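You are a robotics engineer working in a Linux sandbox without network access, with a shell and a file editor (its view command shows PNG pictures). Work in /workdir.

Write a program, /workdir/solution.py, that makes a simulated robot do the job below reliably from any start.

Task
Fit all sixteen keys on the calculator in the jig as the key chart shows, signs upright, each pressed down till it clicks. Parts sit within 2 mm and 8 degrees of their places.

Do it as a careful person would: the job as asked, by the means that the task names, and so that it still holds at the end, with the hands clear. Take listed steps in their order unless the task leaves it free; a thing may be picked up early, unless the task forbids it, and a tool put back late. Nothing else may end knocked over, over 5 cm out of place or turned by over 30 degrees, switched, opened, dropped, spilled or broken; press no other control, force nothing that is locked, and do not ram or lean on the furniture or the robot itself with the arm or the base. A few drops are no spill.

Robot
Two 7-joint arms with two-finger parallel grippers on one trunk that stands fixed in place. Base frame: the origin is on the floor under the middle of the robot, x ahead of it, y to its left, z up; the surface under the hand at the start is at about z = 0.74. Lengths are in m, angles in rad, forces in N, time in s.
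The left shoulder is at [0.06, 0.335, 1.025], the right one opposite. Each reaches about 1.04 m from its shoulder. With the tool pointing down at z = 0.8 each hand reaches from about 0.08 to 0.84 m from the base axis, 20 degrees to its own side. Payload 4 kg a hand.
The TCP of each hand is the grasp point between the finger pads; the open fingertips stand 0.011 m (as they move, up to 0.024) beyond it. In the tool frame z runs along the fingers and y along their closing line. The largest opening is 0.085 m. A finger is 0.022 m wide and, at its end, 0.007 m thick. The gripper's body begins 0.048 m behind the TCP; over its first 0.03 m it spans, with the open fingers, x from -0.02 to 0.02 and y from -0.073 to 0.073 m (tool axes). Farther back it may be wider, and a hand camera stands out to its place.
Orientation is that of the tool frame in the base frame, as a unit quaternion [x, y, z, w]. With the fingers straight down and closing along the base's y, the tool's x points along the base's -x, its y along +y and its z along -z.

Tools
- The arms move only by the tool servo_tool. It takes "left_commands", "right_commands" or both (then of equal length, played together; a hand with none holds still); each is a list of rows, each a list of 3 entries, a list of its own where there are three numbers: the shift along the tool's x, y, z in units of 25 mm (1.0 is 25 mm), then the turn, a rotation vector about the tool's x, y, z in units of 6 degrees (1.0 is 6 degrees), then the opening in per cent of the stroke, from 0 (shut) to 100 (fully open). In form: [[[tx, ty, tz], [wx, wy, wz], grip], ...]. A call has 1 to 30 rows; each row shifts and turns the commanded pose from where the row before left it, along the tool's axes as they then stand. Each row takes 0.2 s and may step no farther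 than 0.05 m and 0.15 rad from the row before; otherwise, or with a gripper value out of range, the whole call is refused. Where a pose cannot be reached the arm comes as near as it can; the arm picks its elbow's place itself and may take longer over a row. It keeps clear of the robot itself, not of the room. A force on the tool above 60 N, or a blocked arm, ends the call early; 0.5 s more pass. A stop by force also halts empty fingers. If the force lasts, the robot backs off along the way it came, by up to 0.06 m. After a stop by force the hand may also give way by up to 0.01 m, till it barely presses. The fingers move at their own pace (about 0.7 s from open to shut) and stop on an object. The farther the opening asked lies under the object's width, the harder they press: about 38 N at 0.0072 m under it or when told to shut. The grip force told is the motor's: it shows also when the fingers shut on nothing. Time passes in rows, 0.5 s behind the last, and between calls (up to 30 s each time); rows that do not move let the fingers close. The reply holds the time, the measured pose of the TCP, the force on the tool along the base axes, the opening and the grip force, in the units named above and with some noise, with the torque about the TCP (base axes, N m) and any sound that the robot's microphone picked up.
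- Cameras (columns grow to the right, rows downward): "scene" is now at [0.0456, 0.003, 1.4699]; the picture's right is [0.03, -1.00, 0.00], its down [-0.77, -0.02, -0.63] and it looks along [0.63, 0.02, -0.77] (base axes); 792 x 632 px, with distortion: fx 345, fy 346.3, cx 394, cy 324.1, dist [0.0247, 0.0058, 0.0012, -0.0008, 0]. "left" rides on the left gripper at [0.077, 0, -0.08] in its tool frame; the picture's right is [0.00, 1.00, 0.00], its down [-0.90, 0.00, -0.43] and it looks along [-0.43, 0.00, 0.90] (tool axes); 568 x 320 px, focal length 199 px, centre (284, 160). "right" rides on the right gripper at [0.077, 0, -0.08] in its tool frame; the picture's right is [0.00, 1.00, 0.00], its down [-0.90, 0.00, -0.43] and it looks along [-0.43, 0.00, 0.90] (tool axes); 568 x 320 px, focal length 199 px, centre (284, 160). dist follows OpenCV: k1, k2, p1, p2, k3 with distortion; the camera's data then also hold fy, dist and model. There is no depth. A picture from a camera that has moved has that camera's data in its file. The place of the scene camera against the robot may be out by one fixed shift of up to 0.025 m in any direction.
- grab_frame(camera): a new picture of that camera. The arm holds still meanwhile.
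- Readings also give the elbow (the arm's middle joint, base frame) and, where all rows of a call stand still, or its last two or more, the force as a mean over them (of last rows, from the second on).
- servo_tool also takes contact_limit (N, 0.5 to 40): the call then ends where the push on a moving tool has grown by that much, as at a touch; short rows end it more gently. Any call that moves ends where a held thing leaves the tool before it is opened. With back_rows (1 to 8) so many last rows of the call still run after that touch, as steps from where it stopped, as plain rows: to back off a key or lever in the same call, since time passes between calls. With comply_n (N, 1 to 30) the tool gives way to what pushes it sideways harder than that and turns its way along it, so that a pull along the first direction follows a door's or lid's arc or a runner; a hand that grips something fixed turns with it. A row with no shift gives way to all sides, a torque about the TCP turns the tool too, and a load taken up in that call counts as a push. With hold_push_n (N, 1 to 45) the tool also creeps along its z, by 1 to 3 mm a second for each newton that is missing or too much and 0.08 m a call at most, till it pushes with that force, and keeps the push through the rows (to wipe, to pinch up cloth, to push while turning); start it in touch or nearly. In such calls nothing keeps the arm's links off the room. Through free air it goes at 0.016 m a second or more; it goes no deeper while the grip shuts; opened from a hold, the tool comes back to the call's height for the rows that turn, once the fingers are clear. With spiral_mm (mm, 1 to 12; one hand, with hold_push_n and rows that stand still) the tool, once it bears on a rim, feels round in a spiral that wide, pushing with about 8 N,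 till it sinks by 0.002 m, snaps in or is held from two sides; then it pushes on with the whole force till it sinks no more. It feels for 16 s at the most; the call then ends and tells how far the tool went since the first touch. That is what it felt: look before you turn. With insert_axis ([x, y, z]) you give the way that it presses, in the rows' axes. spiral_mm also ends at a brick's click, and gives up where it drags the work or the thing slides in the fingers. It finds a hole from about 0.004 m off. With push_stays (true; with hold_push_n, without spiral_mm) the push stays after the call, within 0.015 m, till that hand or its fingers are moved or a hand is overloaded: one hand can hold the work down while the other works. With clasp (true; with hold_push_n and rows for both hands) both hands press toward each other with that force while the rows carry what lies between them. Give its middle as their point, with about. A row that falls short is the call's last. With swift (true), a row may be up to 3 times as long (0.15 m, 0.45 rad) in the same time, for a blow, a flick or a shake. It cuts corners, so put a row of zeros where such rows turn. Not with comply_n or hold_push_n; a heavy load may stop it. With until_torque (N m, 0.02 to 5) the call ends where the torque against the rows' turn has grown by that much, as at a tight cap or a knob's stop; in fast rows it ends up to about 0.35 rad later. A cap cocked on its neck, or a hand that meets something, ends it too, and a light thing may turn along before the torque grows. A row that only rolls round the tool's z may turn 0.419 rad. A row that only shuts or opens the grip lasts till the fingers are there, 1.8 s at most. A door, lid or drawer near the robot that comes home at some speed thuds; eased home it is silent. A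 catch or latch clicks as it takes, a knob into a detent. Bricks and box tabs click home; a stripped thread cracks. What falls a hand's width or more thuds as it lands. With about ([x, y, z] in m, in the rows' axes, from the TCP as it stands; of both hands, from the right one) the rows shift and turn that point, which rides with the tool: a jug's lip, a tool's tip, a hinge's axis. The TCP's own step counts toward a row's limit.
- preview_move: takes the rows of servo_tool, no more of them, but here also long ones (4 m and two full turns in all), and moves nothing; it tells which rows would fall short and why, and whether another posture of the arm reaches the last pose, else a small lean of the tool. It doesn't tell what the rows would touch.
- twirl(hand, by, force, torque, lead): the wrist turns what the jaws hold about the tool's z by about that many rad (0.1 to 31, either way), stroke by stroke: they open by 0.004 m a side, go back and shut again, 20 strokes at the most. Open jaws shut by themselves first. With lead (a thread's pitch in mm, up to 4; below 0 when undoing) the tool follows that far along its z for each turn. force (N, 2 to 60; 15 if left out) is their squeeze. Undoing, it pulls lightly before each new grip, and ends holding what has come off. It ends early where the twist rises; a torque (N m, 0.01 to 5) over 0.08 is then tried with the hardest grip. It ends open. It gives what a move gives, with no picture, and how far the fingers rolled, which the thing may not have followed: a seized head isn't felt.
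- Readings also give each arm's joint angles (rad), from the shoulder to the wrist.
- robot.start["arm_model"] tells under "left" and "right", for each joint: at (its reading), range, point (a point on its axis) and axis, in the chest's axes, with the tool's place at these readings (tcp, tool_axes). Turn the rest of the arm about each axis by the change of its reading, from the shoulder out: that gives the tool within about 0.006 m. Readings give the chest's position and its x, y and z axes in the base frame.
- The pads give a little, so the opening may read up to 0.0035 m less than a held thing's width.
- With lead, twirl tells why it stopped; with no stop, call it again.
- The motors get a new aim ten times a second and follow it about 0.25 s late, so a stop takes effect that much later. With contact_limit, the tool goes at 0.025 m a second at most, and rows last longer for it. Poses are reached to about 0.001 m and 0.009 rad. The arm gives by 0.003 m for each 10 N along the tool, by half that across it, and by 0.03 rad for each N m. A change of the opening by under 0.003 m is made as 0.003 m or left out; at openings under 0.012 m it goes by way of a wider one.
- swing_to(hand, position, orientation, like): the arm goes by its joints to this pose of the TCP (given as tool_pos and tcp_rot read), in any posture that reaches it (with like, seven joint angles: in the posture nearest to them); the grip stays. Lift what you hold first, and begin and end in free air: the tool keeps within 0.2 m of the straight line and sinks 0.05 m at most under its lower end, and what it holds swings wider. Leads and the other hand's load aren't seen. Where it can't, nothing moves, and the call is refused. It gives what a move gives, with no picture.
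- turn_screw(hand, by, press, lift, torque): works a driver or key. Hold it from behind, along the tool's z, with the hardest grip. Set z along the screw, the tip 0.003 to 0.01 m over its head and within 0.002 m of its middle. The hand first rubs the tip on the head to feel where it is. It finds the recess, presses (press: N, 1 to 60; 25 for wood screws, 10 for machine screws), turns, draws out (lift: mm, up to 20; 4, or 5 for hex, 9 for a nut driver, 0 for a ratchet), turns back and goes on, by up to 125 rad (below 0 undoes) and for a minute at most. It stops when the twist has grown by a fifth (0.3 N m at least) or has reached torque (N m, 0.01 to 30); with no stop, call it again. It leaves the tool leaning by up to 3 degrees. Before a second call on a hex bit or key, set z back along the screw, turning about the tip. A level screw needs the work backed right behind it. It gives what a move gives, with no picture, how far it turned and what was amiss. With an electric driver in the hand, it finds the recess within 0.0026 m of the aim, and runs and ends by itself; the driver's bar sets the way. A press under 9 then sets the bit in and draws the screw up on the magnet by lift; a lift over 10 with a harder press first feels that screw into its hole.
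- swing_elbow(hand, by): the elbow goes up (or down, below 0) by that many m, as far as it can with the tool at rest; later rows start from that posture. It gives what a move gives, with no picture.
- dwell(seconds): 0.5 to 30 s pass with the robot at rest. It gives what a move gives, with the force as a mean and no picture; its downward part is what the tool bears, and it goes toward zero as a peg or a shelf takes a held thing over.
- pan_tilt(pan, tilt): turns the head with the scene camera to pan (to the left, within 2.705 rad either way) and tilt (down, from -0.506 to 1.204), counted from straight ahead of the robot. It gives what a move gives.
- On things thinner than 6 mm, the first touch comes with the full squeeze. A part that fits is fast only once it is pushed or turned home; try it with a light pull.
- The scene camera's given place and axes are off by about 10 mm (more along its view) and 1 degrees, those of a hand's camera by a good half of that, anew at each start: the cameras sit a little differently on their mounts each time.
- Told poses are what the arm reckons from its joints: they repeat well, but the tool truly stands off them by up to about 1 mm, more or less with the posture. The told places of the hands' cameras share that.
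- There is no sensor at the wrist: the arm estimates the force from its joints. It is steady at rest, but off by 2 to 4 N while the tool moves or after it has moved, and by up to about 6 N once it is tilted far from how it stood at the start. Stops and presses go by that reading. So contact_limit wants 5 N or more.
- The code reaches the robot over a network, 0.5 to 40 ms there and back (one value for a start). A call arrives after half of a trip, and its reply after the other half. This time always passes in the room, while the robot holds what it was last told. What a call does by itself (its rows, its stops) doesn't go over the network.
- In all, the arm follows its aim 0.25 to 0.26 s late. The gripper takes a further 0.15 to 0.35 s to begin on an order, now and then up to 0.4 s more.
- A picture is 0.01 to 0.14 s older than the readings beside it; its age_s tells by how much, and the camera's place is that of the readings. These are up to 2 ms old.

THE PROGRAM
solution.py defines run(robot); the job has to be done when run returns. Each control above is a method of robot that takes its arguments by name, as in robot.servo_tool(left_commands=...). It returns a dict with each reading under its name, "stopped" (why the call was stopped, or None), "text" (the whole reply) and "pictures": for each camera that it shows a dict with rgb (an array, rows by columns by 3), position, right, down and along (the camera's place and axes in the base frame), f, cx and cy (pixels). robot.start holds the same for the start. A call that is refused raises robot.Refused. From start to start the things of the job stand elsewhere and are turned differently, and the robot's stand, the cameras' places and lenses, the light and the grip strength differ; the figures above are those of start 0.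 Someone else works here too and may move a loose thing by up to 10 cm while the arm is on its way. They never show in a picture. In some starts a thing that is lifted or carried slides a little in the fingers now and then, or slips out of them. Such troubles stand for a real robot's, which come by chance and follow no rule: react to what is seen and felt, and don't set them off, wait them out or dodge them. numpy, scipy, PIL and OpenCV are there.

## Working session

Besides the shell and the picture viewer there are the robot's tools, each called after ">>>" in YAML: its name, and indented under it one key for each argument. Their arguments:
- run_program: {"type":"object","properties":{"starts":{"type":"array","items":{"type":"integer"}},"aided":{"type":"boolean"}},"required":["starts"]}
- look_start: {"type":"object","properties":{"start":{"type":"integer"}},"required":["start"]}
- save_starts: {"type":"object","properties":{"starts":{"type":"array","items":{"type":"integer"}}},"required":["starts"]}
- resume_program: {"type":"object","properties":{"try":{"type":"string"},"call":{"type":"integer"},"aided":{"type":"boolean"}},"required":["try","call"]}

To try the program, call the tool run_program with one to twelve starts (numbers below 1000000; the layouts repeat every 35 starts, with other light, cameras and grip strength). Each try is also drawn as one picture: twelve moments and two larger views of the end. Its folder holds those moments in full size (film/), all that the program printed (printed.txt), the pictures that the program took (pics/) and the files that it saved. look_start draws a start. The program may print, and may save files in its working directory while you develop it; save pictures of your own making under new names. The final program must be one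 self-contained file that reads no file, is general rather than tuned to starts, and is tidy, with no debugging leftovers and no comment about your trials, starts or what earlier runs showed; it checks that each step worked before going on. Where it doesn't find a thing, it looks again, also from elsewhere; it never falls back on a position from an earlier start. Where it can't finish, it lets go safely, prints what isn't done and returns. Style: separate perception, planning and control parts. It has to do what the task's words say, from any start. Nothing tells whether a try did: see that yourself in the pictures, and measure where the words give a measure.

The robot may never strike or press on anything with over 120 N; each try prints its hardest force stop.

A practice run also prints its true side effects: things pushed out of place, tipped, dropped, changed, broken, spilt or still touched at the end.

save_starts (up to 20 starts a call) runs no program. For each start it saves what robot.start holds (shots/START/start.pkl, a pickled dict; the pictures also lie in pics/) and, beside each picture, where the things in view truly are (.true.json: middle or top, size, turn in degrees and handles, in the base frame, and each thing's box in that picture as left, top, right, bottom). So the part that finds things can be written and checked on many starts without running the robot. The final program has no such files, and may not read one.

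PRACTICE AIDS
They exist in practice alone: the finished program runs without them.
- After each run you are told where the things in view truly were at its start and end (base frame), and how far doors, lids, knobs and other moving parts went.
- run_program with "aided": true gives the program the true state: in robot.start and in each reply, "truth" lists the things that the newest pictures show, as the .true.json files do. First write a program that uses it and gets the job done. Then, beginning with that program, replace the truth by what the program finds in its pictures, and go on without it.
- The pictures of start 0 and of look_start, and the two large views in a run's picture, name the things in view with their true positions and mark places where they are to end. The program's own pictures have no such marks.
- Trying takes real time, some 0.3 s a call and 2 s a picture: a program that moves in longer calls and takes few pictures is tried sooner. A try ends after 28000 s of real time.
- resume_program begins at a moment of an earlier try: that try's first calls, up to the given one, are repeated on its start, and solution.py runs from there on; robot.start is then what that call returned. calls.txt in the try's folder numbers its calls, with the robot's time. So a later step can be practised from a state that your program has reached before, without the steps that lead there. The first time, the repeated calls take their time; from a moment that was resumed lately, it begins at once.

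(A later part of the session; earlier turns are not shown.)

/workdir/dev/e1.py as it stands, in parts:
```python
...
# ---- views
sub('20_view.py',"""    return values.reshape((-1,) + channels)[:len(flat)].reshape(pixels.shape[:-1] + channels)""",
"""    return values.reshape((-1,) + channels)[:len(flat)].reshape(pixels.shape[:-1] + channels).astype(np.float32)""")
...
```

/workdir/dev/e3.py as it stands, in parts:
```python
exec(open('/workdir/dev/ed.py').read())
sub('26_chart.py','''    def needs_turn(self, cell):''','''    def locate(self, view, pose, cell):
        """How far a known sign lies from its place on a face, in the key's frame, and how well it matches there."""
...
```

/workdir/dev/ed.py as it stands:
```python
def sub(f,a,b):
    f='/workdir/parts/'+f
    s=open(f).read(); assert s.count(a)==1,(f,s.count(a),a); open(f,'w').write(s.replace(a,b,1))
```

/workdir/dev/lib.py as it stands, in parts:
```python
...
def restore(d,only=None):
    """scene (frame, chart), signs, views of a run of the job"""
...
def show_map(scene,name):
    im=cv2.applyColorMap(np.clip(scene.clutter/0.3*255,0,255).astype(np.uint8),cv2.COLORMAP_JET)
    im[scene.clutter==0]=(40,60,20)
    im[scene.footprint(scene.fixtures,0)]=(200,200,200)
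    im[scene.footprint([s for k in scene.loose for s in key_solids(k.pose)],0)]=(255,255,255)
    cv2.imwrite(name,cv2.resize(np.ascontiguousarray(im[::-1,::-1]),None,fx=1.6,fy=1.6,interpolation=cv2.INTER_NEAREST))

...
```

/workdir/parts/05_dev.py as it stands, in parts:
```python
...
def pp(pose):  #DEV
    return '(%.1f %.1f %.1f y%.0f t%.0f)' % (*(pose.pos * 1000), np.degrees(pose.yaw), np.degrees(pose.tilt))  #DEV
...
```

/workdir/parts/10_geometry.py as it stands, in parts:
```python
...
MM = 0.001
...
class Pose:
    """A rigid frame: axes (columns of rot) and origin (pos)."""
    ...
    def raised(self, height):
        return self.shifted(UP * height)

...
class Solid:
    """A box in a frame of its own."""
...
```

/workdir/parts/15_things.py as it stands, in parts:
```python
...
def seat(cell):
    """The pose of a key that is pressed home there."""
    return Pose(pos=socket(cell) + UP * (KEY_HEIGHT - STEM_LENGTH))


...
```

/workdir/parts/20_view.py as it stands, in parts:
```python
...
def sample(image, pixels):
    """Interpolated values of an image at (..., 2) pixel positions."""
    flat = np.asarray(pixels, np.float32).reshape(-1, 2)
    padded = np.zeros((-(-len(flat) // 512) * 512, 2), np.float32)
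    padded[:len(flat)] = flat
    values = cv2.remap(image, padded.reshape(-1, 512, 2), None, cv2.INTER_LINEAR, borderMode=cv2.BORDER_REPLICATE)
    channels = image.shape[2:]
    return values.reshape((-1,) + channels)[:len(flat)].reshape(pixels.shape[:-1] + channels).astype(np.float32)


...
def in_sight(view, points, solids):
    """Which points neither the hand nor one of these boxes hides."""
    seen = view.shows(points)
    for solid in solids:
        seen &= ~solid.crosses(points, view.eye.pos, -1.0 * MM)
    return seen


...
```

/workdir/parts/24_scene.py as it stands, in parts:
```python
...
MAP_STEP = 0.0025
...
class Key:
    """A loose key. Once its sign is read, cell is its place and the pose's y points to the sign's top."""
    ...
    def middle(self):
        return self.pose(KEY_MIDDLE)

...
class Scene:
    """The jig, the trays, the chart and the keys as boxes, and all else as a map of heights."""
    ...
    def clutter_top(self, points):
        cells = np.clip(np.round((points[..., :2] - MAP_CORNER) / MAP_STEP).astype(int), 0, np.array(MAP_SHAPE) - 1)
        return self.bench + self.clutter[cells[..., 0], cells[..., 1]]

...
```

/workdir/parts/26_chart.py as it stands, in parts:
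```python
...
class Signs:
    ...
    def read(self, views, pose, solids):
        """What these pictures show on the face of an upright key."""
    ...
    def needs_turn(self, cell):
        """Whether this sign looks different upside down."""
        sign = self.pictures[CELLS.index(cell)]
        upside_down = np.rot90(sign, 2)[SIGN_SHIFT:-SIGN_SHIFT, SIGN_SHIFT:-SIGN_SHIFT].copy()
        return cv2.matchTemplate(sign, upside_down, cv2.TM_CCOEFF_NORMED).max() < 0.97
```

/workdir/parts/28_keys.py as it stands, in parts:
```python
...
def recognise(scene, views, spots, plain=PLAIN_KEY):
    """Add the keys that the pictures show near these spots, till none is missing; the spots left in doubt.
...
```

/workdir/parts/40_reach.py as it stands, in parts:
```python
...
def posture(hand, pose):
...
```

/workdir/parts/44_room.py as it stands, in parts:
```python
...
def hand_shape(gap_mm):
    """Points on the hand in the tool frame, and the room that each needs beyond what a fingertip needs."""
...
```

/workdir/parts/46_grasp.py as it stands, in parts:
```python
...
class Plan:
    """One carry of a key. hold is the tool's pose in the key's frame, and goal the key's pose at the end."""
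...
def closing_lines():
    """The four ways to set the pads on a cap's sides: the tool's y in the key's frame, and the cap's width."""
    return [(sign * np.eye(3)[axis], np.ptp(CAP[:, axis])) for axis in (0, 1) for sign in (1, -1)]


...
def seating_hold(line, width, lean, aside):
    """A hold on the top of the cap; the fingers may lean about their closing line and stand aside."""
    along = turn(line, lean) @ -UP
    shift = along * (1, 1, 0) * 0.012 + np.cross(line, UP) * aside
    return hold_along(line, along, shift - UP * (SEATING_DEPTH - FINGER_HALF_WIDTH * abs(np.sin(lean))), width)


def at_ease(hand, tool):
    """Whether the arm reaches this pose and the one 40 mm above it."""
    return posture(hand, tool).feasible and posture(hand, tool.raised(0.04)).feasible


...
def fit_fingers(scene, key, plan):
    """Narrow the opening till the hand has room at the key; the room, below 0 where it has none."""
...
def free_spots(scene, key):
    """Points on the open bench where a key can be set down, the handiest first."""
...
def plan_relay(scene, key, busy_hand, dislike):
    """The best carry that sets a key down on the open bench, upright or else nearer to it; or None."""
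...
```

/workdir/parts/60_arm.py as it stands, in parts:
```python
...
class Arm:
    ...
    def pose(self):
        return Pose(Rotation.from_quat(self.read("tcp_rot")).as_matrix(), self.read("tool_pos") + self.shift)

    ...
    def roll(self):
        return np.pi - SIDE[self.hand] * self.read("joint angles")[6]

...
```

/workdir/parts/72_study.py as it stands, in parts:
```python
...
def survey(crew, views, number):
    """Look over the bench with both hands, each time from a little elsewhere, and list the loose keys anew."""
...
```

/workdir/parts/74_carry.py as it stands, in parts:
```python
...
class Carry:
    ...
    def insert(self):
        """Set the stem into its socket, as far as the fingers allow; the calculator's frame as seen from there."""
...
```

```bash
cd /workdir && cat parts/72_study.py parts/74_carry.py parts/90_job.py
```

```text
# =============================================================================
# Control: getting to know the bench
# =============================================================================

LOOKOUTS = [(0.56, 0.03, 0.96), (0.60, -0.06, 0.93), (0.48, 0.10, 0.93), (0.66, 0.10, 0.93), (0.46, -0.10, 0.93),
            (0.56, 0.22, 0.96), (0.52, -0.20, 0.96)]
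# Views of the sockets: the wrist's roll, the camera's distance and how far the sockets lie to its side.
CALIBRATION_VIEWS = [(0.5, 0.22, 0.15), (0.5, 0.22, -0.15), (0.5, 0.16, 0.03), (1.5, 0.16, -0.03), (2.5, 0.165, 0.03),
                     (3.5, 0.165, 0.0), (4.7, 0.16, 0.0)]
SURVEY_SPOTS = [(0.09, 0.11), (0.27, 0.11), (0.27, -0.02), (0.09, -0.02), (0.09, -0.16), (0.27, -0.16)]
SURE_SIGN, SURE_TURN = 12.0, 3.0  # leads of a reading over the next best


def find_jig(crew):
    """Look down on the bench from above till the calculator shows; its rough frame."""
    arm = crew.use("left")
    for place in LOOKOUTS:
        arm.go(Pose(tool_rot(0.1), place))
        sighting = find_calculator(arm.look(), BENCH_HEIGHT_GUESS)
        if sighting:
            return sighting.frame
    raise Setback("the calculator is not in sight")


def touch_deck(crew, arm):
    """Feel for the calculator's bare deck with shut fingers; the height of the bench as this arm reckons it."""
    target = crew.scene.frame((-0.015 * SIDE[arm.hand], -0.02, DECK_HEIGHT + 0.025))
    arm.opening = 0.0
    crew.travel(arm, pointing(arm.hand, target, 0.5))
    for _ in range(3):
        if not arm.step(-0.05 * UP, 4 * MM, contact_limit=6):
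            touched = arm.pose(FINGERTIPS)[:, 2].min()
            arm.step(-3 * MM * UP)
            pressed = arm.pose(FINGERTIPS)[:, 2].min()
            log('touch', arm.hand, touched * 1000, pressed * 1000, arm.read('force'))  #DEV
            if touched - pressed < MM:
                arm.step(0.04 * UP)
                return touched - DECK_HEIGHT
    raise Setback("the calculator's deck was not felt")


def calibrate_arm(crew, arm):
    """Find how the arm's camera sits and where this arm has the calculator; its frame and the pictures."""
    bench, side = touch_deck(crew, arm), SIDE[arm.hand]
    middle = crew.scene.frame((0, 0, DECK_HEIGHT))
    views = []
    for further in (0.0, 0.45, 0.9):
        yaws = [bearing(arm.hand, middle) + side * (roll + further) for roll, _, _ in CALIBRATION_VIEWS]
        views += crew.look_from(arm, [viewpoint(arm.hand, middle + turn(UP, yaw)[:, 1] * aside, yaw, distance)
                                      for yaw, (_, distance, aside) in zip(yaws, CALIBRATION_VIEWS)])
        frame = calibrate(arm.camera, views, bench)
        if frame is not None:
            log('calibrated', arm.hand, pp(frame), np.degrees(frame.yaw), arm.camera.residual[0], arm.camera.residual[1][:6] * 1000, arm.camera.residual[2], len(views))  #DEV
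            return frame, views
    raise Setback(f"the {arm.hand} camera does not show the sockets well")


def read_chart(crew):
    """Look at the chart behind the jig from several places; its signs."""
    scene, sightings = crew.scene, []
    guess = scene.frame @ chart_pose(0.05, 0.27, 0.11, 0.0, CHART_SLOPE)
    lean = guess.rot[:, 0] * np.radians(44)
    for hand, aside, distance in [("left", -0.05, 0.3), ("left", 0.04, 0.3), ("left", 0.0, 0.28), ("left", -0.1, 0.36),
                                  ("right", 0.1, 0.36), ("right", 0.0, 0.36), ("right", 0.05, 0.3)]:
        arm = crew.use(hand)
        pose = viewpoint(hand, guess((aside, 0, 0)), guess.yaw + np.pi / 2, distance, lean, drop=-0.2)
        for view in crew.look_from(arm, [pose]):
            cells = find_chart_cells(view, guess)
            log('chart', cells is not None)  #DEV
            if cells is not None:
                sightings.append((view, cells))
                guess = guess @ Pose(pos=view.on_plane(cells, guess).mean(axis=0))
        if len(sightings) == 3:
            break
    if len(sightings) < 2:
        raise Setback("the key chart is not readable")
    scene.charts = [locate_chart(sightings, guess)]
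    log('chart', pp(scene.frame.inverse() @ scene.charts[0].pose), scene.charts[0].extent[0, 0] / CHART_CARD[0, 0])  #DEV
    keep('chart', (scene.charts[0].pose.rot, scene.charts[0].pose.pos, scene.charts[0].extent, Signs(sightings).pictures))  #DEV
    return Signs(sightings)


def prepare(crew):
    """Park both arms, find the calculator and set both cameras by it; the pictures that were taken."""
    for arm in crew.arms.values():
        crew.park(arm)
    TAG[0] = 'lookout'  #DEV
    crew.scene = Scene(find_jig(crew))
    TAG[0] = 'cal'  #DEV
    right = crew.use("right")
    frame, views = calibrate_arm(crew, right)
    crew.scene = Scene(frame)
    left = crew.use("left")
    own, more = calibrate_arm(crew, left)
    left.shift = frame.pos - own.pos
    left.aim = left.aim.shifted(left.shift)
    crew.scene = Scene(Pose.flat(*frame.pos, frame.yaw + wrap(own.yaw - frame.yaw) / 2))
    keep('frame', (crew.scene.frame.rot, crew.scene.frame.pos, left.shift))  #DEV
    return views + [view.shifted(left.shift) for view in more]


def gather(crew, views, spots):
    """List the keys at these spots, and look again from nearby where the pictures leave a doubt."""
    scene = crew.scene
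    for spot in recognise(scene, views, spots)[:4]:
        if scene.missing > 0 and all(np.linalg.norm((spot - key.middle)[:2]) > 0.014 for key in scene.loose):
            close = []
            for _ in range(3):
                close += crew.look_at(spot, close)
            recognise(scene, close, [spot], PLAIN_KEY - 0.06)


def survey(crew, views, number):
    """Look over the bench with both hands, each time from a little elsewhere, and list the loose keys anew."""
    scene, views = crew.scene, list(views)
    TAG[0] = 'survey'  #DEV
    elsewhere = turn(UP, 2.4 * number)[:, 0] * 0.03 * (number > 0)
    for hand in sorted(HANDS, key=lambda hand: hand != crew.busy.hand):
        side = SIDE[hand]
        targets = [scene.frame((-side * across, ahead, 0)) + elsewhere for across, ahead in SURVEY_SPOTS]
        yaws = [side * max(side * bearing(hand, target) + 0.35, 0.0) for target in targets]
        views += crew.look_from(crew.use(hand), [viewpoint(hand, *pair, 0.26) for pair in zip(targets, yaws)])
    scene.loose = []
    gather(crew, views, scene.survey(views))
    log('survey', len(views), 'views', len(scene.loose), 'keys', [pp(tray.pose) for tray in scene.trays], clock())  #DEV


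def comb(crew, hint):
    """Search the jig and the trays, on which the map shows no keys, beginning nearest to a hint."""
    scene = crew.scene
    TAG[0] = 'comb'  #DEV
    for area in sorted([Solid(scene.frame, JIG_PLATE)] + scene.trays, key=lambda area: area.distance(hint)):
        middle, views = area.pose(area.extent.mean(axis=0)), []
        arm = crew.use(crew.handiest(middle))
        for roll in (0.6, 1.9, 3.1, 4.4, 5.7):
            views += crew.look_from(arm, [viewpoint(arm.hand, middle, bearing(arm.hand, middle) + roll, 0.2)])
        spots = plane_grid(np.ptp(area.extent, axis=0)[:2] + 0.014, 0.028).reshape(-1, 3) @ area.pose.rot.T + middle
        spots[:, 2] = scene.support(spots) + 0.01
        gather(crew, views, sorted(spots, key=lambda spot: np.linalg.norm(spot - hint)))
        log('comb', len(views), 'views', len(scene.loose), 'keys', scene.missing, 'missing', clock())  #DEV
        if scene.missing <= 0:
            return


def take_reading(scene, signs, key, views):
    """Read an upright key's sign and turn its frame to match; whether the reading is sure."""
    reading = signs.read(views, key.pose, scene.solids(key.middle, 0.08, key))
    log('  read', NAMES[CELLS.index(reading.cell)], 'rev', reading.reversed, 'lead', reading.lead, 'turn', reading.turn_lead, 'like', reading.likeness)  #DEV
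    if reading.lead < SURE_SIGN or reading.likeness < 0.7 or reading.cell in scene.fitted:
        return False
    key.cell = reading.cell
    if not signs.needs_turn(key.cell):
        return True
    if reading.reversed:
        key.pose = key.pose @ HALF_TURN
    return reading.turn_lead > SURE_TURN


def study(crew, signs, key):
    """Look at a key from nearby till its pose is sure, and its sign too if it stands upright."""
    scene, close, earlier = crew.scene, [], key.views[:3]
    TAG[0] = 'study'  #DEV
    key.cell = None
    while len(close) < 6:
        more = crew.look_at(key.middle, close)
        if not more:
            break
        close += more
        fit = fit_key(scene, close + earlier, key.middle, ALL_TURNS, key)
        newest = rate_key(close[-1:], fit.pose, scene.solids(key.middle, 0.08, key))
        log('  study', close[-1].number, pp(fit.pose), 'ev', fit.evidence, 'sh', fit.share, 'newest', newest.share)  #DEV
        if earlier and newest.share < DOUBTFUL_KEY:
            earlier = []
            continue
        if fit.share < DOUBTFUL_KEY and len(close) >= 3:
            break
        if fit.share > DOUBTFUL_KEY and len(close + earlier) >= 2:
            key.pose, key.views = fit.pose, close + earlier
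            if key.pose.tilt < np.radians(15) and take_reading(scene, signs, key, key.views):
                return
            if not key.upright and len(close) >= 4:
                return
    if key.cell is None and (key.upright or len(close) < 2 or fit.share < DOUBTFUL_KEY):
        raise Setback(f"no readable key at {key.middle.round(2)}")


# =============================================================================
# Control: carrying, fitting and pressing a key
# =============================================================================

HOVER = 0.035
ENTERED = 2.2 * MM  # a stem this deep in its socket is past the rim
HOME = 1.6 * MM  # a key that is felt this near to the height of its seat is home
PRESSES = [(6, 0), (6, 1.5), (9, 2), (13, 2.5)]  # in mm: how far beyond the seat to aim, and how widely to rock
PROBES = [np.zeros(3)] + [turn(UP, angle)[:, 1] * radius * MM for radius in (1.6, 3.0)
                          for angle in np.radians([0, 180, 90, 270, 45, 225, 135, 315])]


class Carry:
    """One key from its place to its goal. held is its pose in the tool frame while it is gripped."""

    def __init__(self, crew, signs, key, plan):
        self.crew, self.scene, self.signs, self.key, self.plan = crew, crew.scene, signs, key, plan
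        self.arm = crew.use(plan.hand)
        self.held = None

    @property
    def gripping(self):
        return abs(self.arm.gap - self.plan.width) < 4 * MM

    def tool_for(self, pose):
        return pose @ self.held.inverse()

    def aim_anew(self):
        """From above the key, check that it is still there and as it was read, and take its place afresh."""
        key, solids = self.key, self.scene.solids(self.key.middle, 0.08, self.key)
        TAG[0] = 'pregrasp'  #DEV
        view = self.arm.look()
        pose = align_key([view], key.pose, solids, STANDING if key.pose.tilt < 1e-3 else [MM] * 3 + [0.02] * 3)
        evidence, most = key_evidence(view, pose, solids)
        log('  pregrasp', view.number, (pose.pos - key.pose.pos) * 1000, np.degrees(pose.angle_to(key.pose)), 'share', evidence / max(most, 1), most)  #DEV
        if evidence < 0.2 * most:
            raise Setback(f"the key at {key.middle.round(2)} has been moved")
        key.pose, cell = pose, key.cell
        if self.plan.seats:
            take_reading(self.scene, self.signs, key, [view] + key.views)
            if key.cell != cell or key.pose is not pose:
                raise Setback("a key reads otherwise than before")

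    def pick(self):
        arm, key, plan = self.arm, self.key, self.plan
        arm.opening = plan.opening
        self.crew.travel(arm, (key.pose @ plan.hold).raised(HOVER))
        self.aim_anew()
        grasp = key.pose @ plan.hold
        arm.go(grasp.raised(0.022))
        arm.trim(grasp.raised(0.022), FINGERTIPS.mean(axis=0), min(plan.slack / 3, 1.2 * MM))
        if not arm.step(-0.022 * UP, 5 * MM, contact_limit=8):
            raise Setback(f"the fingers met something at {key.middle.round(2)}")
        arm.trim(grasp, FINGERTIPS.mean(axis=0), 0.8 * MM)
        arm.grip(0.0)
        log('  gripped', arm.gap * 1000, arm.read('finger_force'), (arm.pose.pos - grasp.pos) * 1000)  #DEV
        self.held = squared(arm.pose.inverse() @ key.pose, plan.hold.rot[:, 1])
        self.scene.loose.remove(key)
        if not self.gripping:
            raise Setback(f"the grip at {key.middle.round(2)} missed")
        arm.go(arm.aim.raised(6 * MM), arm.aim.raised(HOVER), step=0.01)
        self.check_grip()
        TAG[0] = 'held'  #DEV
        view = arm.look()
        before = self.held  #DEV
        keep('held', (self.held.rot, self.held.pos))  #DEV
        self.held = measure_hold(view, self.held)
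        log('  held', view.number, (self.held(STEM_TIP) - before(STEM_TIP)) * 1000, (self.held.pos - before.pos) * 1000, np.degrees(self.held.angle_to(before)), 'share', rate_key([view], view.tool @ self.held, []).share, *(['sign', *self.signs.locate(view, view.tool @ self.held.shifted(0), key.cell)] if plan.seats else []))  #DEV

    def check_grip(self):
        if not self.gripping:
            raise Setback("a key slipped out of the fingers")

    def bring(self, pose):
        """Carry the key to a pose in free air."""
        self.crew.travel(self.arm, self.tool_for(pose), self.held)
        self.check_grip()

    def let_go(self, rise):
        self.arm.grip(self.plan.opening)
        self.held = None
        self.arm.step(rise * UP, 0.01)

    def put_down(self, goal):
        arm = self.arm
        self.bring(goal.raised(0.03))
        arm.go(self.tool_for(goal.raised(3 * MM)), step=0.01)
        arm.trim(self.tool_for(goal.raised(3 * MM)), self.held.pos, 0.6 * MM)
        self.check_grip()
        arm.step(-3.8 * MM * UP, 2 * MM)
        self.key.pose, self.key.views = arm.pose @ self.held, []
        log('  put', pp(self.key.pose), arm.read('force'))  #DEV
        self.scene.loose.append(self.key)
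        self.let_go(HOVER)

    def insert(self):
        """Set the stem into its socket, as far as the fingers allow; the calculator's frame as seen from there."""
        arm, cell = self.arm, self.key.cell
        self.bring((self.scene.frame @ seat(cell)).raised(STEM_LENGTH + 0.02))
        arm.go(self.tool_for((self.scene.frame @ seat(cell)).raised(STEM_LENGTH + 5 * MM)), step=0.01)
        self.check_grip()
        TAG[0] = 'hover'  #DEV
        view = arm.look()
        frame = sight_calculator(view, self.scene)
        slide, match = self.signs.locate(view, view.tool @ self.held, cell)
        log('  hover', view.number, (frame(socket(cell)) - self.scene.frame(socket(cell))) * 1000, np.degrees(frame.yaw - self.scene.frame.yaw), 'slide', slide * 1000, match, arm.gap * 1000)  #DEV
        if match > 0.6 and np.linalg.norm(slide) > 1.3 * MM:
            raise Setback("a key has slid in the fingers")
        arm.heard.clear()
        for probe in PROBES:
            above = self.tool_for((frame @ Pose(pos=probe) @ seat(cell)).raised(STEM_LENGTH + 2 * MM))
            arm.follow(glide(arm.aim, above))
            arm.trim(above, self.held(STEM_TIP))
            if self.sinks(frame(socket(cell))):
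                return frame
            arm.step(UP * (above.pos[2] - arm.aim.pos[2]))
            self.check_grip()
        raise Setback("a key does not enter its socket")

    def sinks(self, mouth):
        """Push the key down; whether its stem goes into the socket rather than standing on the rim."""
        def depth():
            return mouth[2] - self.arm.pose(self.held(STEM_TIP))[2]
        self.arm.step((-depth() + 4.5 * MM) * -UP, 1.7 * MM)
        first = depth()
        log('  push', first * 1000, (self.arm.pose(self.held(STEM_TIP)) - mouth)[:2] * 1000, self.arm.read('force'))  #DEV
        if first > ENTERED:
            return True
        self.arm.step(-3 * MM * UP, 1.5 * MM)
        log('  push more', depth() * 1000, self.arm.read('force'))  #DEV
        return depth() > ENTERED or depth() > first + 1.3 * MM

    def fit(self):
        arm, cell = self.arm, self.key.cell
        home = self.insert() @ seat(cell)
        arm.step(UP * min(0.0, home.pos[2] - arm.pose(FINGERTIPS)[:, 2].min()))
        log('  deeper', (home.pos[2] - STEM_LENGTH - arm.pose(self.held(STEM_TIP))[2]) * 1000, arm.read('force'))  #DEV
        self.let_go(SEATING_DEPTH + 7 * MM)
        proud = press(arm, home)
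        if abs(proud) < HOME:
            self.scene.fitted[cell] = self.scene.frame @ seat(cell)
        elif 0 < proud < STEM_LENGTH - ENTERED:
            press_home(self.crew, cell)
        else:
            raise Setback("a key has not stayed in its socket")

    def give_up(self):
        """After a setback: come clear, and set the key on the open bench if it is still held."""
        arm = self.arm
        if self.held is not None and self.gripping:
            arm.step(0.02 * UP)
            self.plan.hold = self.held.inverse()
            spots = free_spots(self.scene, self.key)
            line = np.round(self.plan.hold.rot[:, 1])
            for top in sorted((UP, np.cross(line, UP), np.cross(UP, line), -UP), key=lambda top: top @ self.plan.hold.rot[:, 2]):
                goal = resting_place(self.scene, self.key, self.plan, top, spots)
                if goal is not None:
                    self.put_down(goal)
                    return
        arm.grip(max(self.plan.opening, arm.gap + 4 * MM))
        arm.step(HOVER * UP)


def press(arm, home):
    """Press a key that stands in its socket with the shut fingers; how far above its pose home it is then felt.

    A key that leans in its socket wedges, so the fingers rock it where it does not click.
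    """
    arm.grip(0.0)
    tips = arm.pose(FINGERTIPS)
    weights = np.exp((tips[:, 2].min() - tips[:, 2]) / MM)
    point = weights @ FINGERTIPS / weights.sum()

    def aside():
        return (home.pos - arm.pose(point)) * (1, 1, 0)
    if np.linalg.norm(aside()) > MM:
        arm.step(aside())
    for beyond, radius in np.array(PRESSES) * MM:
        arm.step(UP * (home.pos[2] - beyond - arm.aim(FINGERTIPS)[:, 2].min()) + aside() * (radius > 0), 3 * MM)
        if radius:
            arm.follow([arm.aim.shifted(turn(UP, angle)[:, 0] * radius) for angle in np.arange(11) * np.pi / 5] + [arm.aim])
        proud = arm.pose(FINGERTIPS)[:, 2].min() - home.pos[2]
        log('  press', proud * 1000, aside()[:2] * 1000, arm.read('force'), arm.heard)  #DEV
        if (proud < HOME and arm.heard) or not -HOME < proud < STEM_LENGTH - MM:
            break
    arm.step(UP * (beyond + 0.025))
    return proud


def press_home(crew, cell):
    """Press home the key that stands in this socket, with the nearer hand or else the other."""
    home = crew.scene.frame @ seat(cell)
    for hand in sorted(HANDS, key=lambda hand: np.linalg.norm(home.pos - SHOULDERS[hand])):
        arm = crew.use(hand)
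        arm.opening = 0.0
        arm.heard.clear()
        crew.travel(arm, pointing(hand, home.pos + 0.02 * UP, 1.0))
        if abs(press(arm, home)) < HOME:
            crew.scene.fitted[cell] = home
            return
    raise Setback("a key does not go home")

# =============================================================================
# Control: the job
# =============================================================================

MOST_SURVEYS, MOST_FRUITLESS = 30, 7


class Job:
    """Surveys the bench and fits the keys it finds; after each setback it surveys again."""

    def __init__(self, crew):
        self.crew = crew
        self.signs = self.last_seen = None
        self.troubles = []  # (place, plan or None) of each setback

    @property
    def scene(self):
        return self.crew.scene

    def troubles_at(self, key):
        return [plan for place, plan in self.troubles if np.linalg.norm((place - key.middle)[:2]) < 0.015]

    def next_key(self):
        """Keys on the calculator come first, troublesome and tipped ones last."""
        def rank(key):
            on_calculator = key.middle[2] > self.scene.bench + DECK_HEIGHT
            return (len(self.troubles_at(key)) - on_calculator, not key.upright,
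                    self.crew.handiest(key.middle) != self.crew.busy.hand, key.middle[0])
        return min(self.scene.loose, key=rank)

    def plan(self, key):
        failed = [plan for plan in self.troubles_at(key) if plan is not None]

        def dislike(plan):
            return sum(8.0 for other in failed if other.hand == plan.hand and other.hold.angle_to(plan.hold) < 0.3)
        request = self.scene, key, self.crew.busy.hand, dislike
        return (plan_seating(*request) if key.upright else None) or plan_relay(*request)

    def fit(self, key):
        """Bring one key to its socket, by way of the open bench if it has to be turned or handed on."""
        for _ in range(5):
            place, plan, carry = key.middle, None, None
            log('KEY', pp(key.pose))  #DEV
            try:
                study(self.crew, self.signs, key)
                if key.cell is not None and stands_in_its_socket(self.scene, key):
                    self.scene.loose.remove(key)
                    press_home(self.crew, key.cell)
                    return
                plan = self.plan(key)
                if plan is None:
                    raise Setback(f"no grip for the key at {place.round(2)}")
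                log('  plan', plan.hand, 'seats' if plan.seats else 'relay', plan.width * 1000, plan.slack * 1000, 'lean', *[np.degrees(np.arcsin(-(pose @ plan.hold).rot[2, 0])) for pose in (key.pose, plan.goal)], 'tip', plan.hold((0, 0, 0.024)) * 1000, pp(plan.goal), self.crew.arms[plan.hand].read('joint angles'))  #DEV
                carry = Carry(self.crew, self.signs, key, plan)
                carry.pick()
                if plan.seats:
                    carry.fit()
                    log('FITTED', NAMES[CELLS.index(key.cell)], len(self.scene.fitted), clock())  #DEV
                    return
                carry.put_down(plan.goal)
            except Setback:
                self.troubles.append((place, plan))
                self.last_seen = self.crew.busy.pose.pos
                if carry:
                    carry.give_up()
                raise
        raise Setback("a key does not come upright")

    def work(self):
        views = prepare(self.crew)
        TAG[0] = 'chart'  #DEV
        self.signs = read_chart(self.crew)
        self.last_seen = self.scene.frame.pos
        fruitless = 0
        for number in range(MOST_SURVEYS):
            before = len(self.scene.fitted)
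            try:
                survey(self.crew, views, number)
                if self.scene.missing > 0:
                    comb(self.crew, self.last_seen)
                while self.scene.loose:
                    self.fit(self.next_key())
                if len(self.scene.fitted) == len(CELLS):
                    self.check()
            except Setback as setback:
                print(f"setback: {setback}")
                log('SETBACK', setback)  #DEV
            views, fruitless = [], 0 if len(self.scene.fitted) > before else fruitless + 1
            if len(self.scene.fitted) == len(CELLS) or fruitless == MOST_FRUITLESS:
                return

    def check(self):
        """Look at the calculator from several sides, and strike off each key that is not seen in its place."""
        scene, views = self.scene, []
        TAG[0] = 'check'  #DEV
        middle = scene.frame((0, 0, DECK_HEIGHT))
        arm = self.crew.use(self.crew.handiest(middle))
        for roll in (1.0, 3.1, 5.2):
            views += self.crew.look_from(arm, [viewpoint(arm.hand, middle, bearing(arm.hand, middle) + roll, 0.16)])
        for cell in CELLS if views else []:
            reading = self.signs.read(views, scene.frame @ seat(cell), [])
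            log('check', NAMES[CELLS.index(cell)], NAMES[CELLS.index(reading.cell)], reading.reversed, reading.lead, reading.turn_lead, reading.likeness)  #DEV
            upside_down = reading.reversed and reading.turn_lead > SURE_TURN and self.signs.needs_turn(cell)
            if reading.cell != cell or upside_down:
                del scene.fitted[cell]


def run(robot):
    crew = Crew(robot)
    try:
        Job(crew).work()
    except Setback as setback:
        print(f"stopped: {setback}")
        log('STOPPED', setback)  #DEV
    except TimeUp: print('TIME UP'); return  #DEV
    crew.busy.opening = STROKE
    crew.park(crew.busy)
    undone = [(row + 1, column + 1) for row, column in CELLS if not crew.scene or (row, column) not in crew.scene.fitted]
    log('END', undone, clock())  #DEV
    print(f"not done: the keys in (row, column) {undone}" if undone else "all sixteen keys are fitted")
```

```bash
cd /workdir && cat dev/t5.py; ls runs | tail -8; grep -n "no grip" runs/012_start42/log.txt | head -3; grep -n "KEY (78" runs/012_start42/log.txt | head
```

```text
exec(open('/workdir/dev/lib.py').read())
log=lambda *a:None
scene,signs,V=restore('runs/012_start42',list(range(0,31))+[95])
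S=[v for v in V if v.tag in('cal','survey')]
recognise(scene,S,scene.survey(S))
show_map(scene,'v/map.png')
cv2.imwrite('v/a.png',cv2.resize(bgr(V[-1].rgb),None,fx=1.6,fy=1.6))
pickle.dump([(k.pose.rot,k.pose.pos) for k in scene.loose],open('v/keys42.pkl','wb'))
010_start1
011_start1
012_start35
012_start37
012_start42
012_start47
012_start54
012_start57
334: 499.0 SETBACK no grip for the key at [ 0.79 -0.33  0.75]
864:1509.8 SETBACK no grip for the key at [ 0.79 -0.33  0.75]
331: 496.0 KEY (788.6 -330.1 760.1 y87 t0)
860:1496.1 KEY (788.7 -330.1 760.1 y88 t0)
```

```bash
cd /workdir && python3 - <<'E'
import sys; sys.path.insert(0,'dev')
from ed import sub
sub('20_view.py','''    padded = np.zeros((-(-len(flat) // 512) * 512, 2), np.float32)''','''    padded = np.zeros(((len(flat) // 512 + 1) * 512, 2), np.float32)''')
sub('26_chart.py','.max() < 0.97','.max() < 0.945')
E
cat > dev/t6.py <<'E'
exec(open('/workdir/dev/lib.py').read())
log=lambda *a:None
scene,signs,V=restore('runs/012_start42',list(range(0,31))+[95])
S=[v for v in V if v.tag in('cal','survey')]
recognise(scene,S,scene.survey(S))
pickle.dump((scene.frame.rot,scene.frame.pos,scene.clutter,[(s.pose.rot,s.pose.pos,s.extent) for s in scene.trays],[(s.pose.rot,s.pose.pos,s.extent) for s in scene.charts],[(k.pose.rot,k.pose.pos) for k in scene.loose]),open('v/scene42.pkl','wb'))
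show_map(scene,'v/map.png')
print(sample(V[0].rgb,np.zeros((0,2))).shape, in_sight(V[0],np.zeros((0,3)),scene.fixtures))
for k in scene.loose: print(pp(k.pose))
E
python3 dev/t6.py; sed -n 325,336p runs/012_start42/log.txt
```

```text
(0, 3) []
(788.8 -330.2 760.1 y87 t0)
(773.7 -263.3 760.1 y57 t0)
(743.2 305.3 760.1 y114 t0)
(507.3 191.6 760.1 y11 t0)
(651.7 269.6 760.1 y168 t0)
(795.2 -50.7 760.1 y166 t0)
(467.2 -226.9 760.1 y33 t0)
(556.5 193.6 760.1 y135 t0)
(537.9 -178.9 760.1 y32 t0)
(524.1 -91.3 760.1 y137 t0)
(539.4 -18.1 760.1 y57 t0)
(544.0 46.0 760.1 y-172 t0)
(692.7 -93.1 760.1 y97 t0)
(688.5 87.6 766.1 y174 t0)
(794.6 -141.6 760.1 y68 t0)
(765.1 90.0 745.0 y3 t145)
 487.0    trim [-0.15  0.19  0.29]
 488.4   push 3.09 [ 0.05 -0.12] [-0.4, 0.9, 3.4]
 489.1   deeper 4.69 [-2.2, 0.5, 5.0]
 495.2 heard snap
 495.2   press -0.37 [ 0.27 -0.86] [-4.1, -3.0, 12.1] ['snap']
 496.0 FITTED clear 12 real 829 cpu 49
 496.0 KEY (788.6 -330.1 760.1 y87 t0)
 499.0   study 95 (788.4 -330.0 760.1 y87 t0) ev 215.27 sh 0.8 newest 0.9
 499.0   read five rev False lead 43.94 turn 33.27 like 0.98
 499.0 SETBACK no grip for the key at [ 0.79 -0.33  0.75]
 514.6 park right [-0.045, 0.412, -0.192, 1.887, 0.103, 0.852, 2.681]
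 530.0   spot 18 [ 787.5  -330.    752.07] (788.7 -330.1 760.1 y87 t0) ev 225.36 sh 0.73 5 True
```

View /workdir/v/map.png

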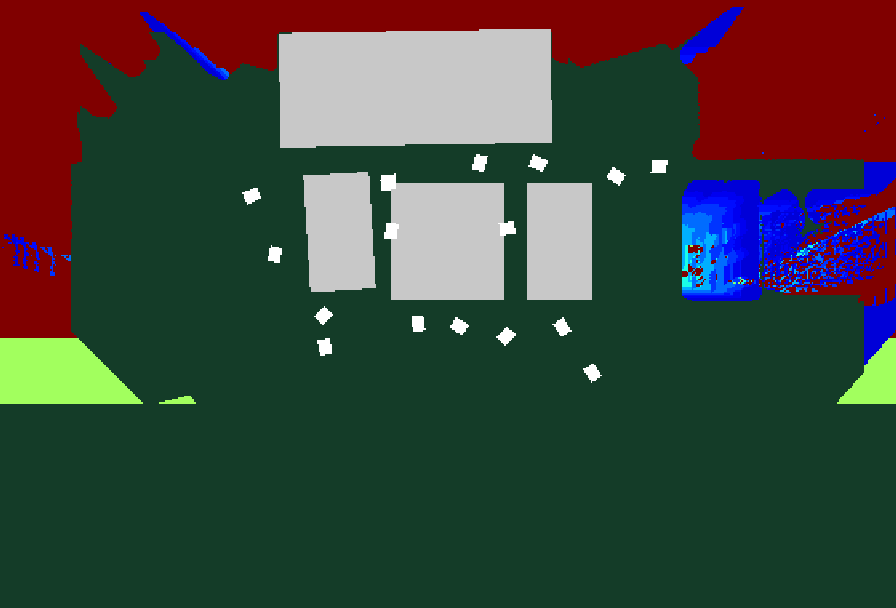

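```bash
cd /workdir && cat >> dev/lib.py <<'E'

def scene42(shift=(0,0,0)):
    rot,pos,cl,tr,ch,ks=pickle.load(open('/workdir/v/scene42.pkl','rb'))
    shift=np.round(np.array(shift)/MAP_STEP)*MAP_STEP
    s=Scene(Pose(rot,pos+shift)); s.clutter=np.roll(cl,np.round(shift[:2]/MAP_STEP).astype(int),(0,1))
    s.trays=[Solid(Pose(r,p+shift),e) for r,p,e in tr]; s.charts=[Solid(Pose(r,p+shift),e) for r,p,e in ch]
    s.loose=[Key(Pose(r,p+shift),(1,1)) for r,p in ks]
    return s
E
cat > dev/t7.py <<'E'
exec(open('/workdir/dev/lib.py').read())
log=lambda *a:None
scene=scene42(); key=scene.loose[0]
for flip in (0,1):
  goal=scene.frame@seat(key.cell)
  for line,width in closing_lines():
    for deg in (-16,-8,0,8,16):
        plan=Plan('right',seating_hold(line,width,np.radians(deg),0),width,goal,True)
        tool=key.pose@plan.hold; p=posture('right',tool)
        pts,extra=hand_shape(round(plan.opening/MM)); P=tool(pts); c=P[:,2]-scene.clutter_top(P)-extra
        print(line,deg,'ease',at_ease('right',tool),round(p.stretch,3),round(p.bend,2),round(p.roll,2),'goal',at_ease('right',goal.raised(.01)@plan.hold),'room',round(fit_fingers(scene,key,plan)*1000,1),'clutter',round(c.min()*1000),P[c.argmin()]*1000)
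  break
E
python3 dev/t7.py
```

```text
[1. 0. 0.] -16 ease False 0.643 0.78 6.2 goal False room 14.3 clutter 15 [ 782.56 -307.15  755.13]
[1. 0. 0.] -8 ease False 0.687 1.1 6.22 goal False room -228.5 clutter -228 [ 798.8  -392.6   818.38]
[1. 0. 0.] 0 ease False 0.732 1.54 6.23 goal True room -232.2 clutter -231 [ 805.67 -392.95  814.65]
[1. 0. 0.] 8 ease False 0.776 1.77 6.23 goal True room -234.1 clutter -233 [ 812.16 -393.28  812.82]
[1. 0. 0.] 16 ease False 0.819 1.9 6.23 goal True room -237.0 clutter -236 [ 818.13 -393.59  809.84]
[-1. -0. -0.] -16 ease False 0.819 1.9 3.09 goal True room -237.0 clutter -236 [ 818.13 -393.59  809.84]
[-1. -0. -0.] -8 ease False 0.776 1.77 3.09 goal True room -234.1 clutter -233 [ 812.16 -393.28  812.82]
[-1. -0. -0.] 0 ease False 0.732 1.54 3.08 goal True room -232.2 clutter -231 [ 805.67 -392.95  814.65]
[-1. -0. -0.] 8 ease True 0.687 1.1 3.08 goal False room -228.5 clutter -228 [ 798.8  -392.6   818.38]
[-1. -0. -0.] 16 ease True 0.643 0.78 3.06 goal False room 14.3 clutter 15 [ 782.56 -307.15  755.13]
[0. 1. 0.] -16 ease False 0.731 1.54 1.65 goal False room -223.2 clutter -222 [ 799.96 -446.41  823.66]
[0. 1. 0.] -8 ease False 0.73 1.52 1.58 goal False room -208.8 clutter -208 [ 800.4  -437.71  838.05]
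[0. 1. 0.] 0 ease False 0.732 1.54 1.51 goal True room -196.1 clutter -195 [ 802.67 -392.98  850.82]
[0. 1. 0.] 8 ease False 0.735 1.65 1.46 goal True room -184.5 clutter -184 [ 802.44 -397.48  862.41]
[0. 1. 0.] 16 ease False 0.741 1.67 1.41 goal True room -170.3 clutter -169 [ 802.31 -400.03  876.58]
[-0. -1. -0.] -16 ease False 0.741 1.67 4.56 goal True room 14.1 clutter 15 [ 769.03 -321.82  754.93]
[-0. -1. -0.] -8 ease False 0.735 1.65 4.6 goal True room 14.1 clutter 15 [ 769.13 -319.91  754.95]
[-0. -1. -0.] 0 ease False 0.732 1.54 4.66 goal True room 14.1 clutter 15 [ 769.21 -318.19  754.95]
[-0. -1. -0.] 8 ease False 0.73 1.52 4.72 goal False room -195.1 clutter -194 [ 816.15 -383.82  851.79]
[-0. -1. -0.] 16 ease False 0.731 1.54 4.79 goal False room -202.0 clutter -201 [ 800.6  -394.2   844.86]
```

```bash
cd /workdir && cat > dev/t7.py <<'E'
exec(open('/workdir/dev/lib.py').read())
log=lambda *a:None
scene=scene42(); key=scene.loose[0]
print(free_spots(scene,key))
t=time.time(); p=plan_relay(scene,key,'right',lambda p:0); print(p and (p.hand,pp(p.hold),pp(p.goal)),time.time()-t)
scene.loose=scene.loose[:1]
print(free_spots(scene,key))
t=time.time(); p=plan_relay(scene,key,'right',lambda p:0); print(p and (p.hand,pp(p.hold),pp(p.goal)),time.time()-t)
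E
python3 dev/t7.py; grep -n "survey\|SETBACK" runs/012_start42/log.txt | head -20
```

```text
[array([0.44, 0.01, 0.74]), array([ 0.42, -0.07,  0.74]), array([0.44, 0.09, 0.74])]
('right', '(-0.0 3.4 14.3 y-90 t170)', '(437.9 10.2 760.1 y-135 t0)') 0.11395764350891113
[array([ 0.48, -0.01,  0.74]), array([0.44, 0.05, 0.74]), array([ 0.42, -0.05,  0.74])]
('right', '(-0.0 3.4 14.3 y-90 t170)', '(477.9 -9.7 760.1 y45 t0)') 0.11069965362548828
59: 113.4 survey 26 views 16 keys ['(686.8 168.7 740.1 y-87 t0)', '(671.8 -174.4 740.1 y-90 t0)'] real 164 cpu 16
225: 350.7 SETBACK the right arm was stopped: stopped in row 6 (right hand): the held thing left the tool; the commanded pose is now the measured one
260: 375.6 survey 12 views 8 keys ['(687.2 168.6 740.1 y-87 t0)', '(672.0 -174.6 740.1 y-90 t0)'] real 594 cpu 41
334: 499.0 SETBACK no grip for the key at [ 0.79 -0.33  0.75]
375: 530.0 survey 12 views 4 keys ['(687.1 168.7 740.1 y-87 t0)', '(672.0 -174.5 740.1 y-90 t0)'] real 892 cpu 61
506: 833.6 SETBACK a key does not come upright
542: 861.9 survey 12 views 2 keys ['(686.7 168.4 740.1 y-87 t0)', '(671.8 -174.6 740.1 y-90 t0)'] real 1438 cpu 119
621:1064.0 SETBACK a key does not come upright
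654:1089.4 survey 12 views 2 keys ['(687.2 168.5 740.1 y-86 t0)', '(672.0 -174.6 740.1 y-90 t0)'] real 1761 cpu 175
728:1283.1 SETBACK a key does not come upright
764:1310.8 survey 12 views 2 keys ['(686.9 168.5 740.1 y-87 t0)', '(671.9 -174.5 740.1 y-90 t0)'] real 2073 cpu 229
823:1470.1 SETBACK the right arm was stopped: stopped in row 6 (right hand): the held thing left the tool; the commanded pose is now the measured one
859:1496.1 survey 12 views 2 keys ['(687.1 168.6 740.1 y-87 t0)', '(671.8 -174.5 740.1 y-90 t0)'] real 2314 cpu 278
864:1509.8 SETBACK no grip for the key at [ 0.79 -0.33  0.75]
899:1536.6 survey 12 views 2 keys ['(687.2 168.6 740.1 y-87 t0)', '(672.0 -174.8 740.1 y-90 t0)'] real 2368 cpu 287
973:1729.0 SETBACK a key does not come upright
1009:1755.6 survey 12 views 2 keys ['(686.9 168.6 740.1 y-87 t0)', '(671.8 -174.4 740.1 y-90 t0)'] real 2672 cpu 344
1080:1953.8 SETBACK a key does not come upright
1113:1979.7 survey 12 views 2 keys ['(687.3 168.7 740.1 y-87 t0)', '(671.9 -174.7 740.1 y-90 t0)'] real 2996 cpu 405
1192:2179.1 SETBACK a key does not come upright
```

```bash
cd /workdir && cat > dev/t7.py <<'E'
exec(open('/workdir/dev/lib.py').read())
log=lambda *a:None
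VV=pickle.load(open('runs/012_start42/views.pkl','rb'))
idx=[n for n,v in enumerate(VV) if v['tag']=='survey' and 350<v['t']<376]
scene,signs,V=restore('runs/012_start42',idx)
recognise(scene,V,scene.survey(V))
show_map(scene,'v/map.png')
key=min(scene.loose,key=lambda k:k.middle[1]); print(pp(key.pose))
print(free_spots(scene,key))
t=time.time(); p=plan_relay(scene,key,'right',lambda p:0); print(p and (p.hand,pp(p.hold),pp(p.goal)),time.time()-t)
E
python3 dev/t7.py
```

```text
(788.6 -330.1 760.1 y87 t0)
[array([ 0.48, -0.01,  0.74]), array([0.44, 0.05, 0.74]), array([ 0.42, -0.05,  0.74])]
None 0.8099486827850342
```

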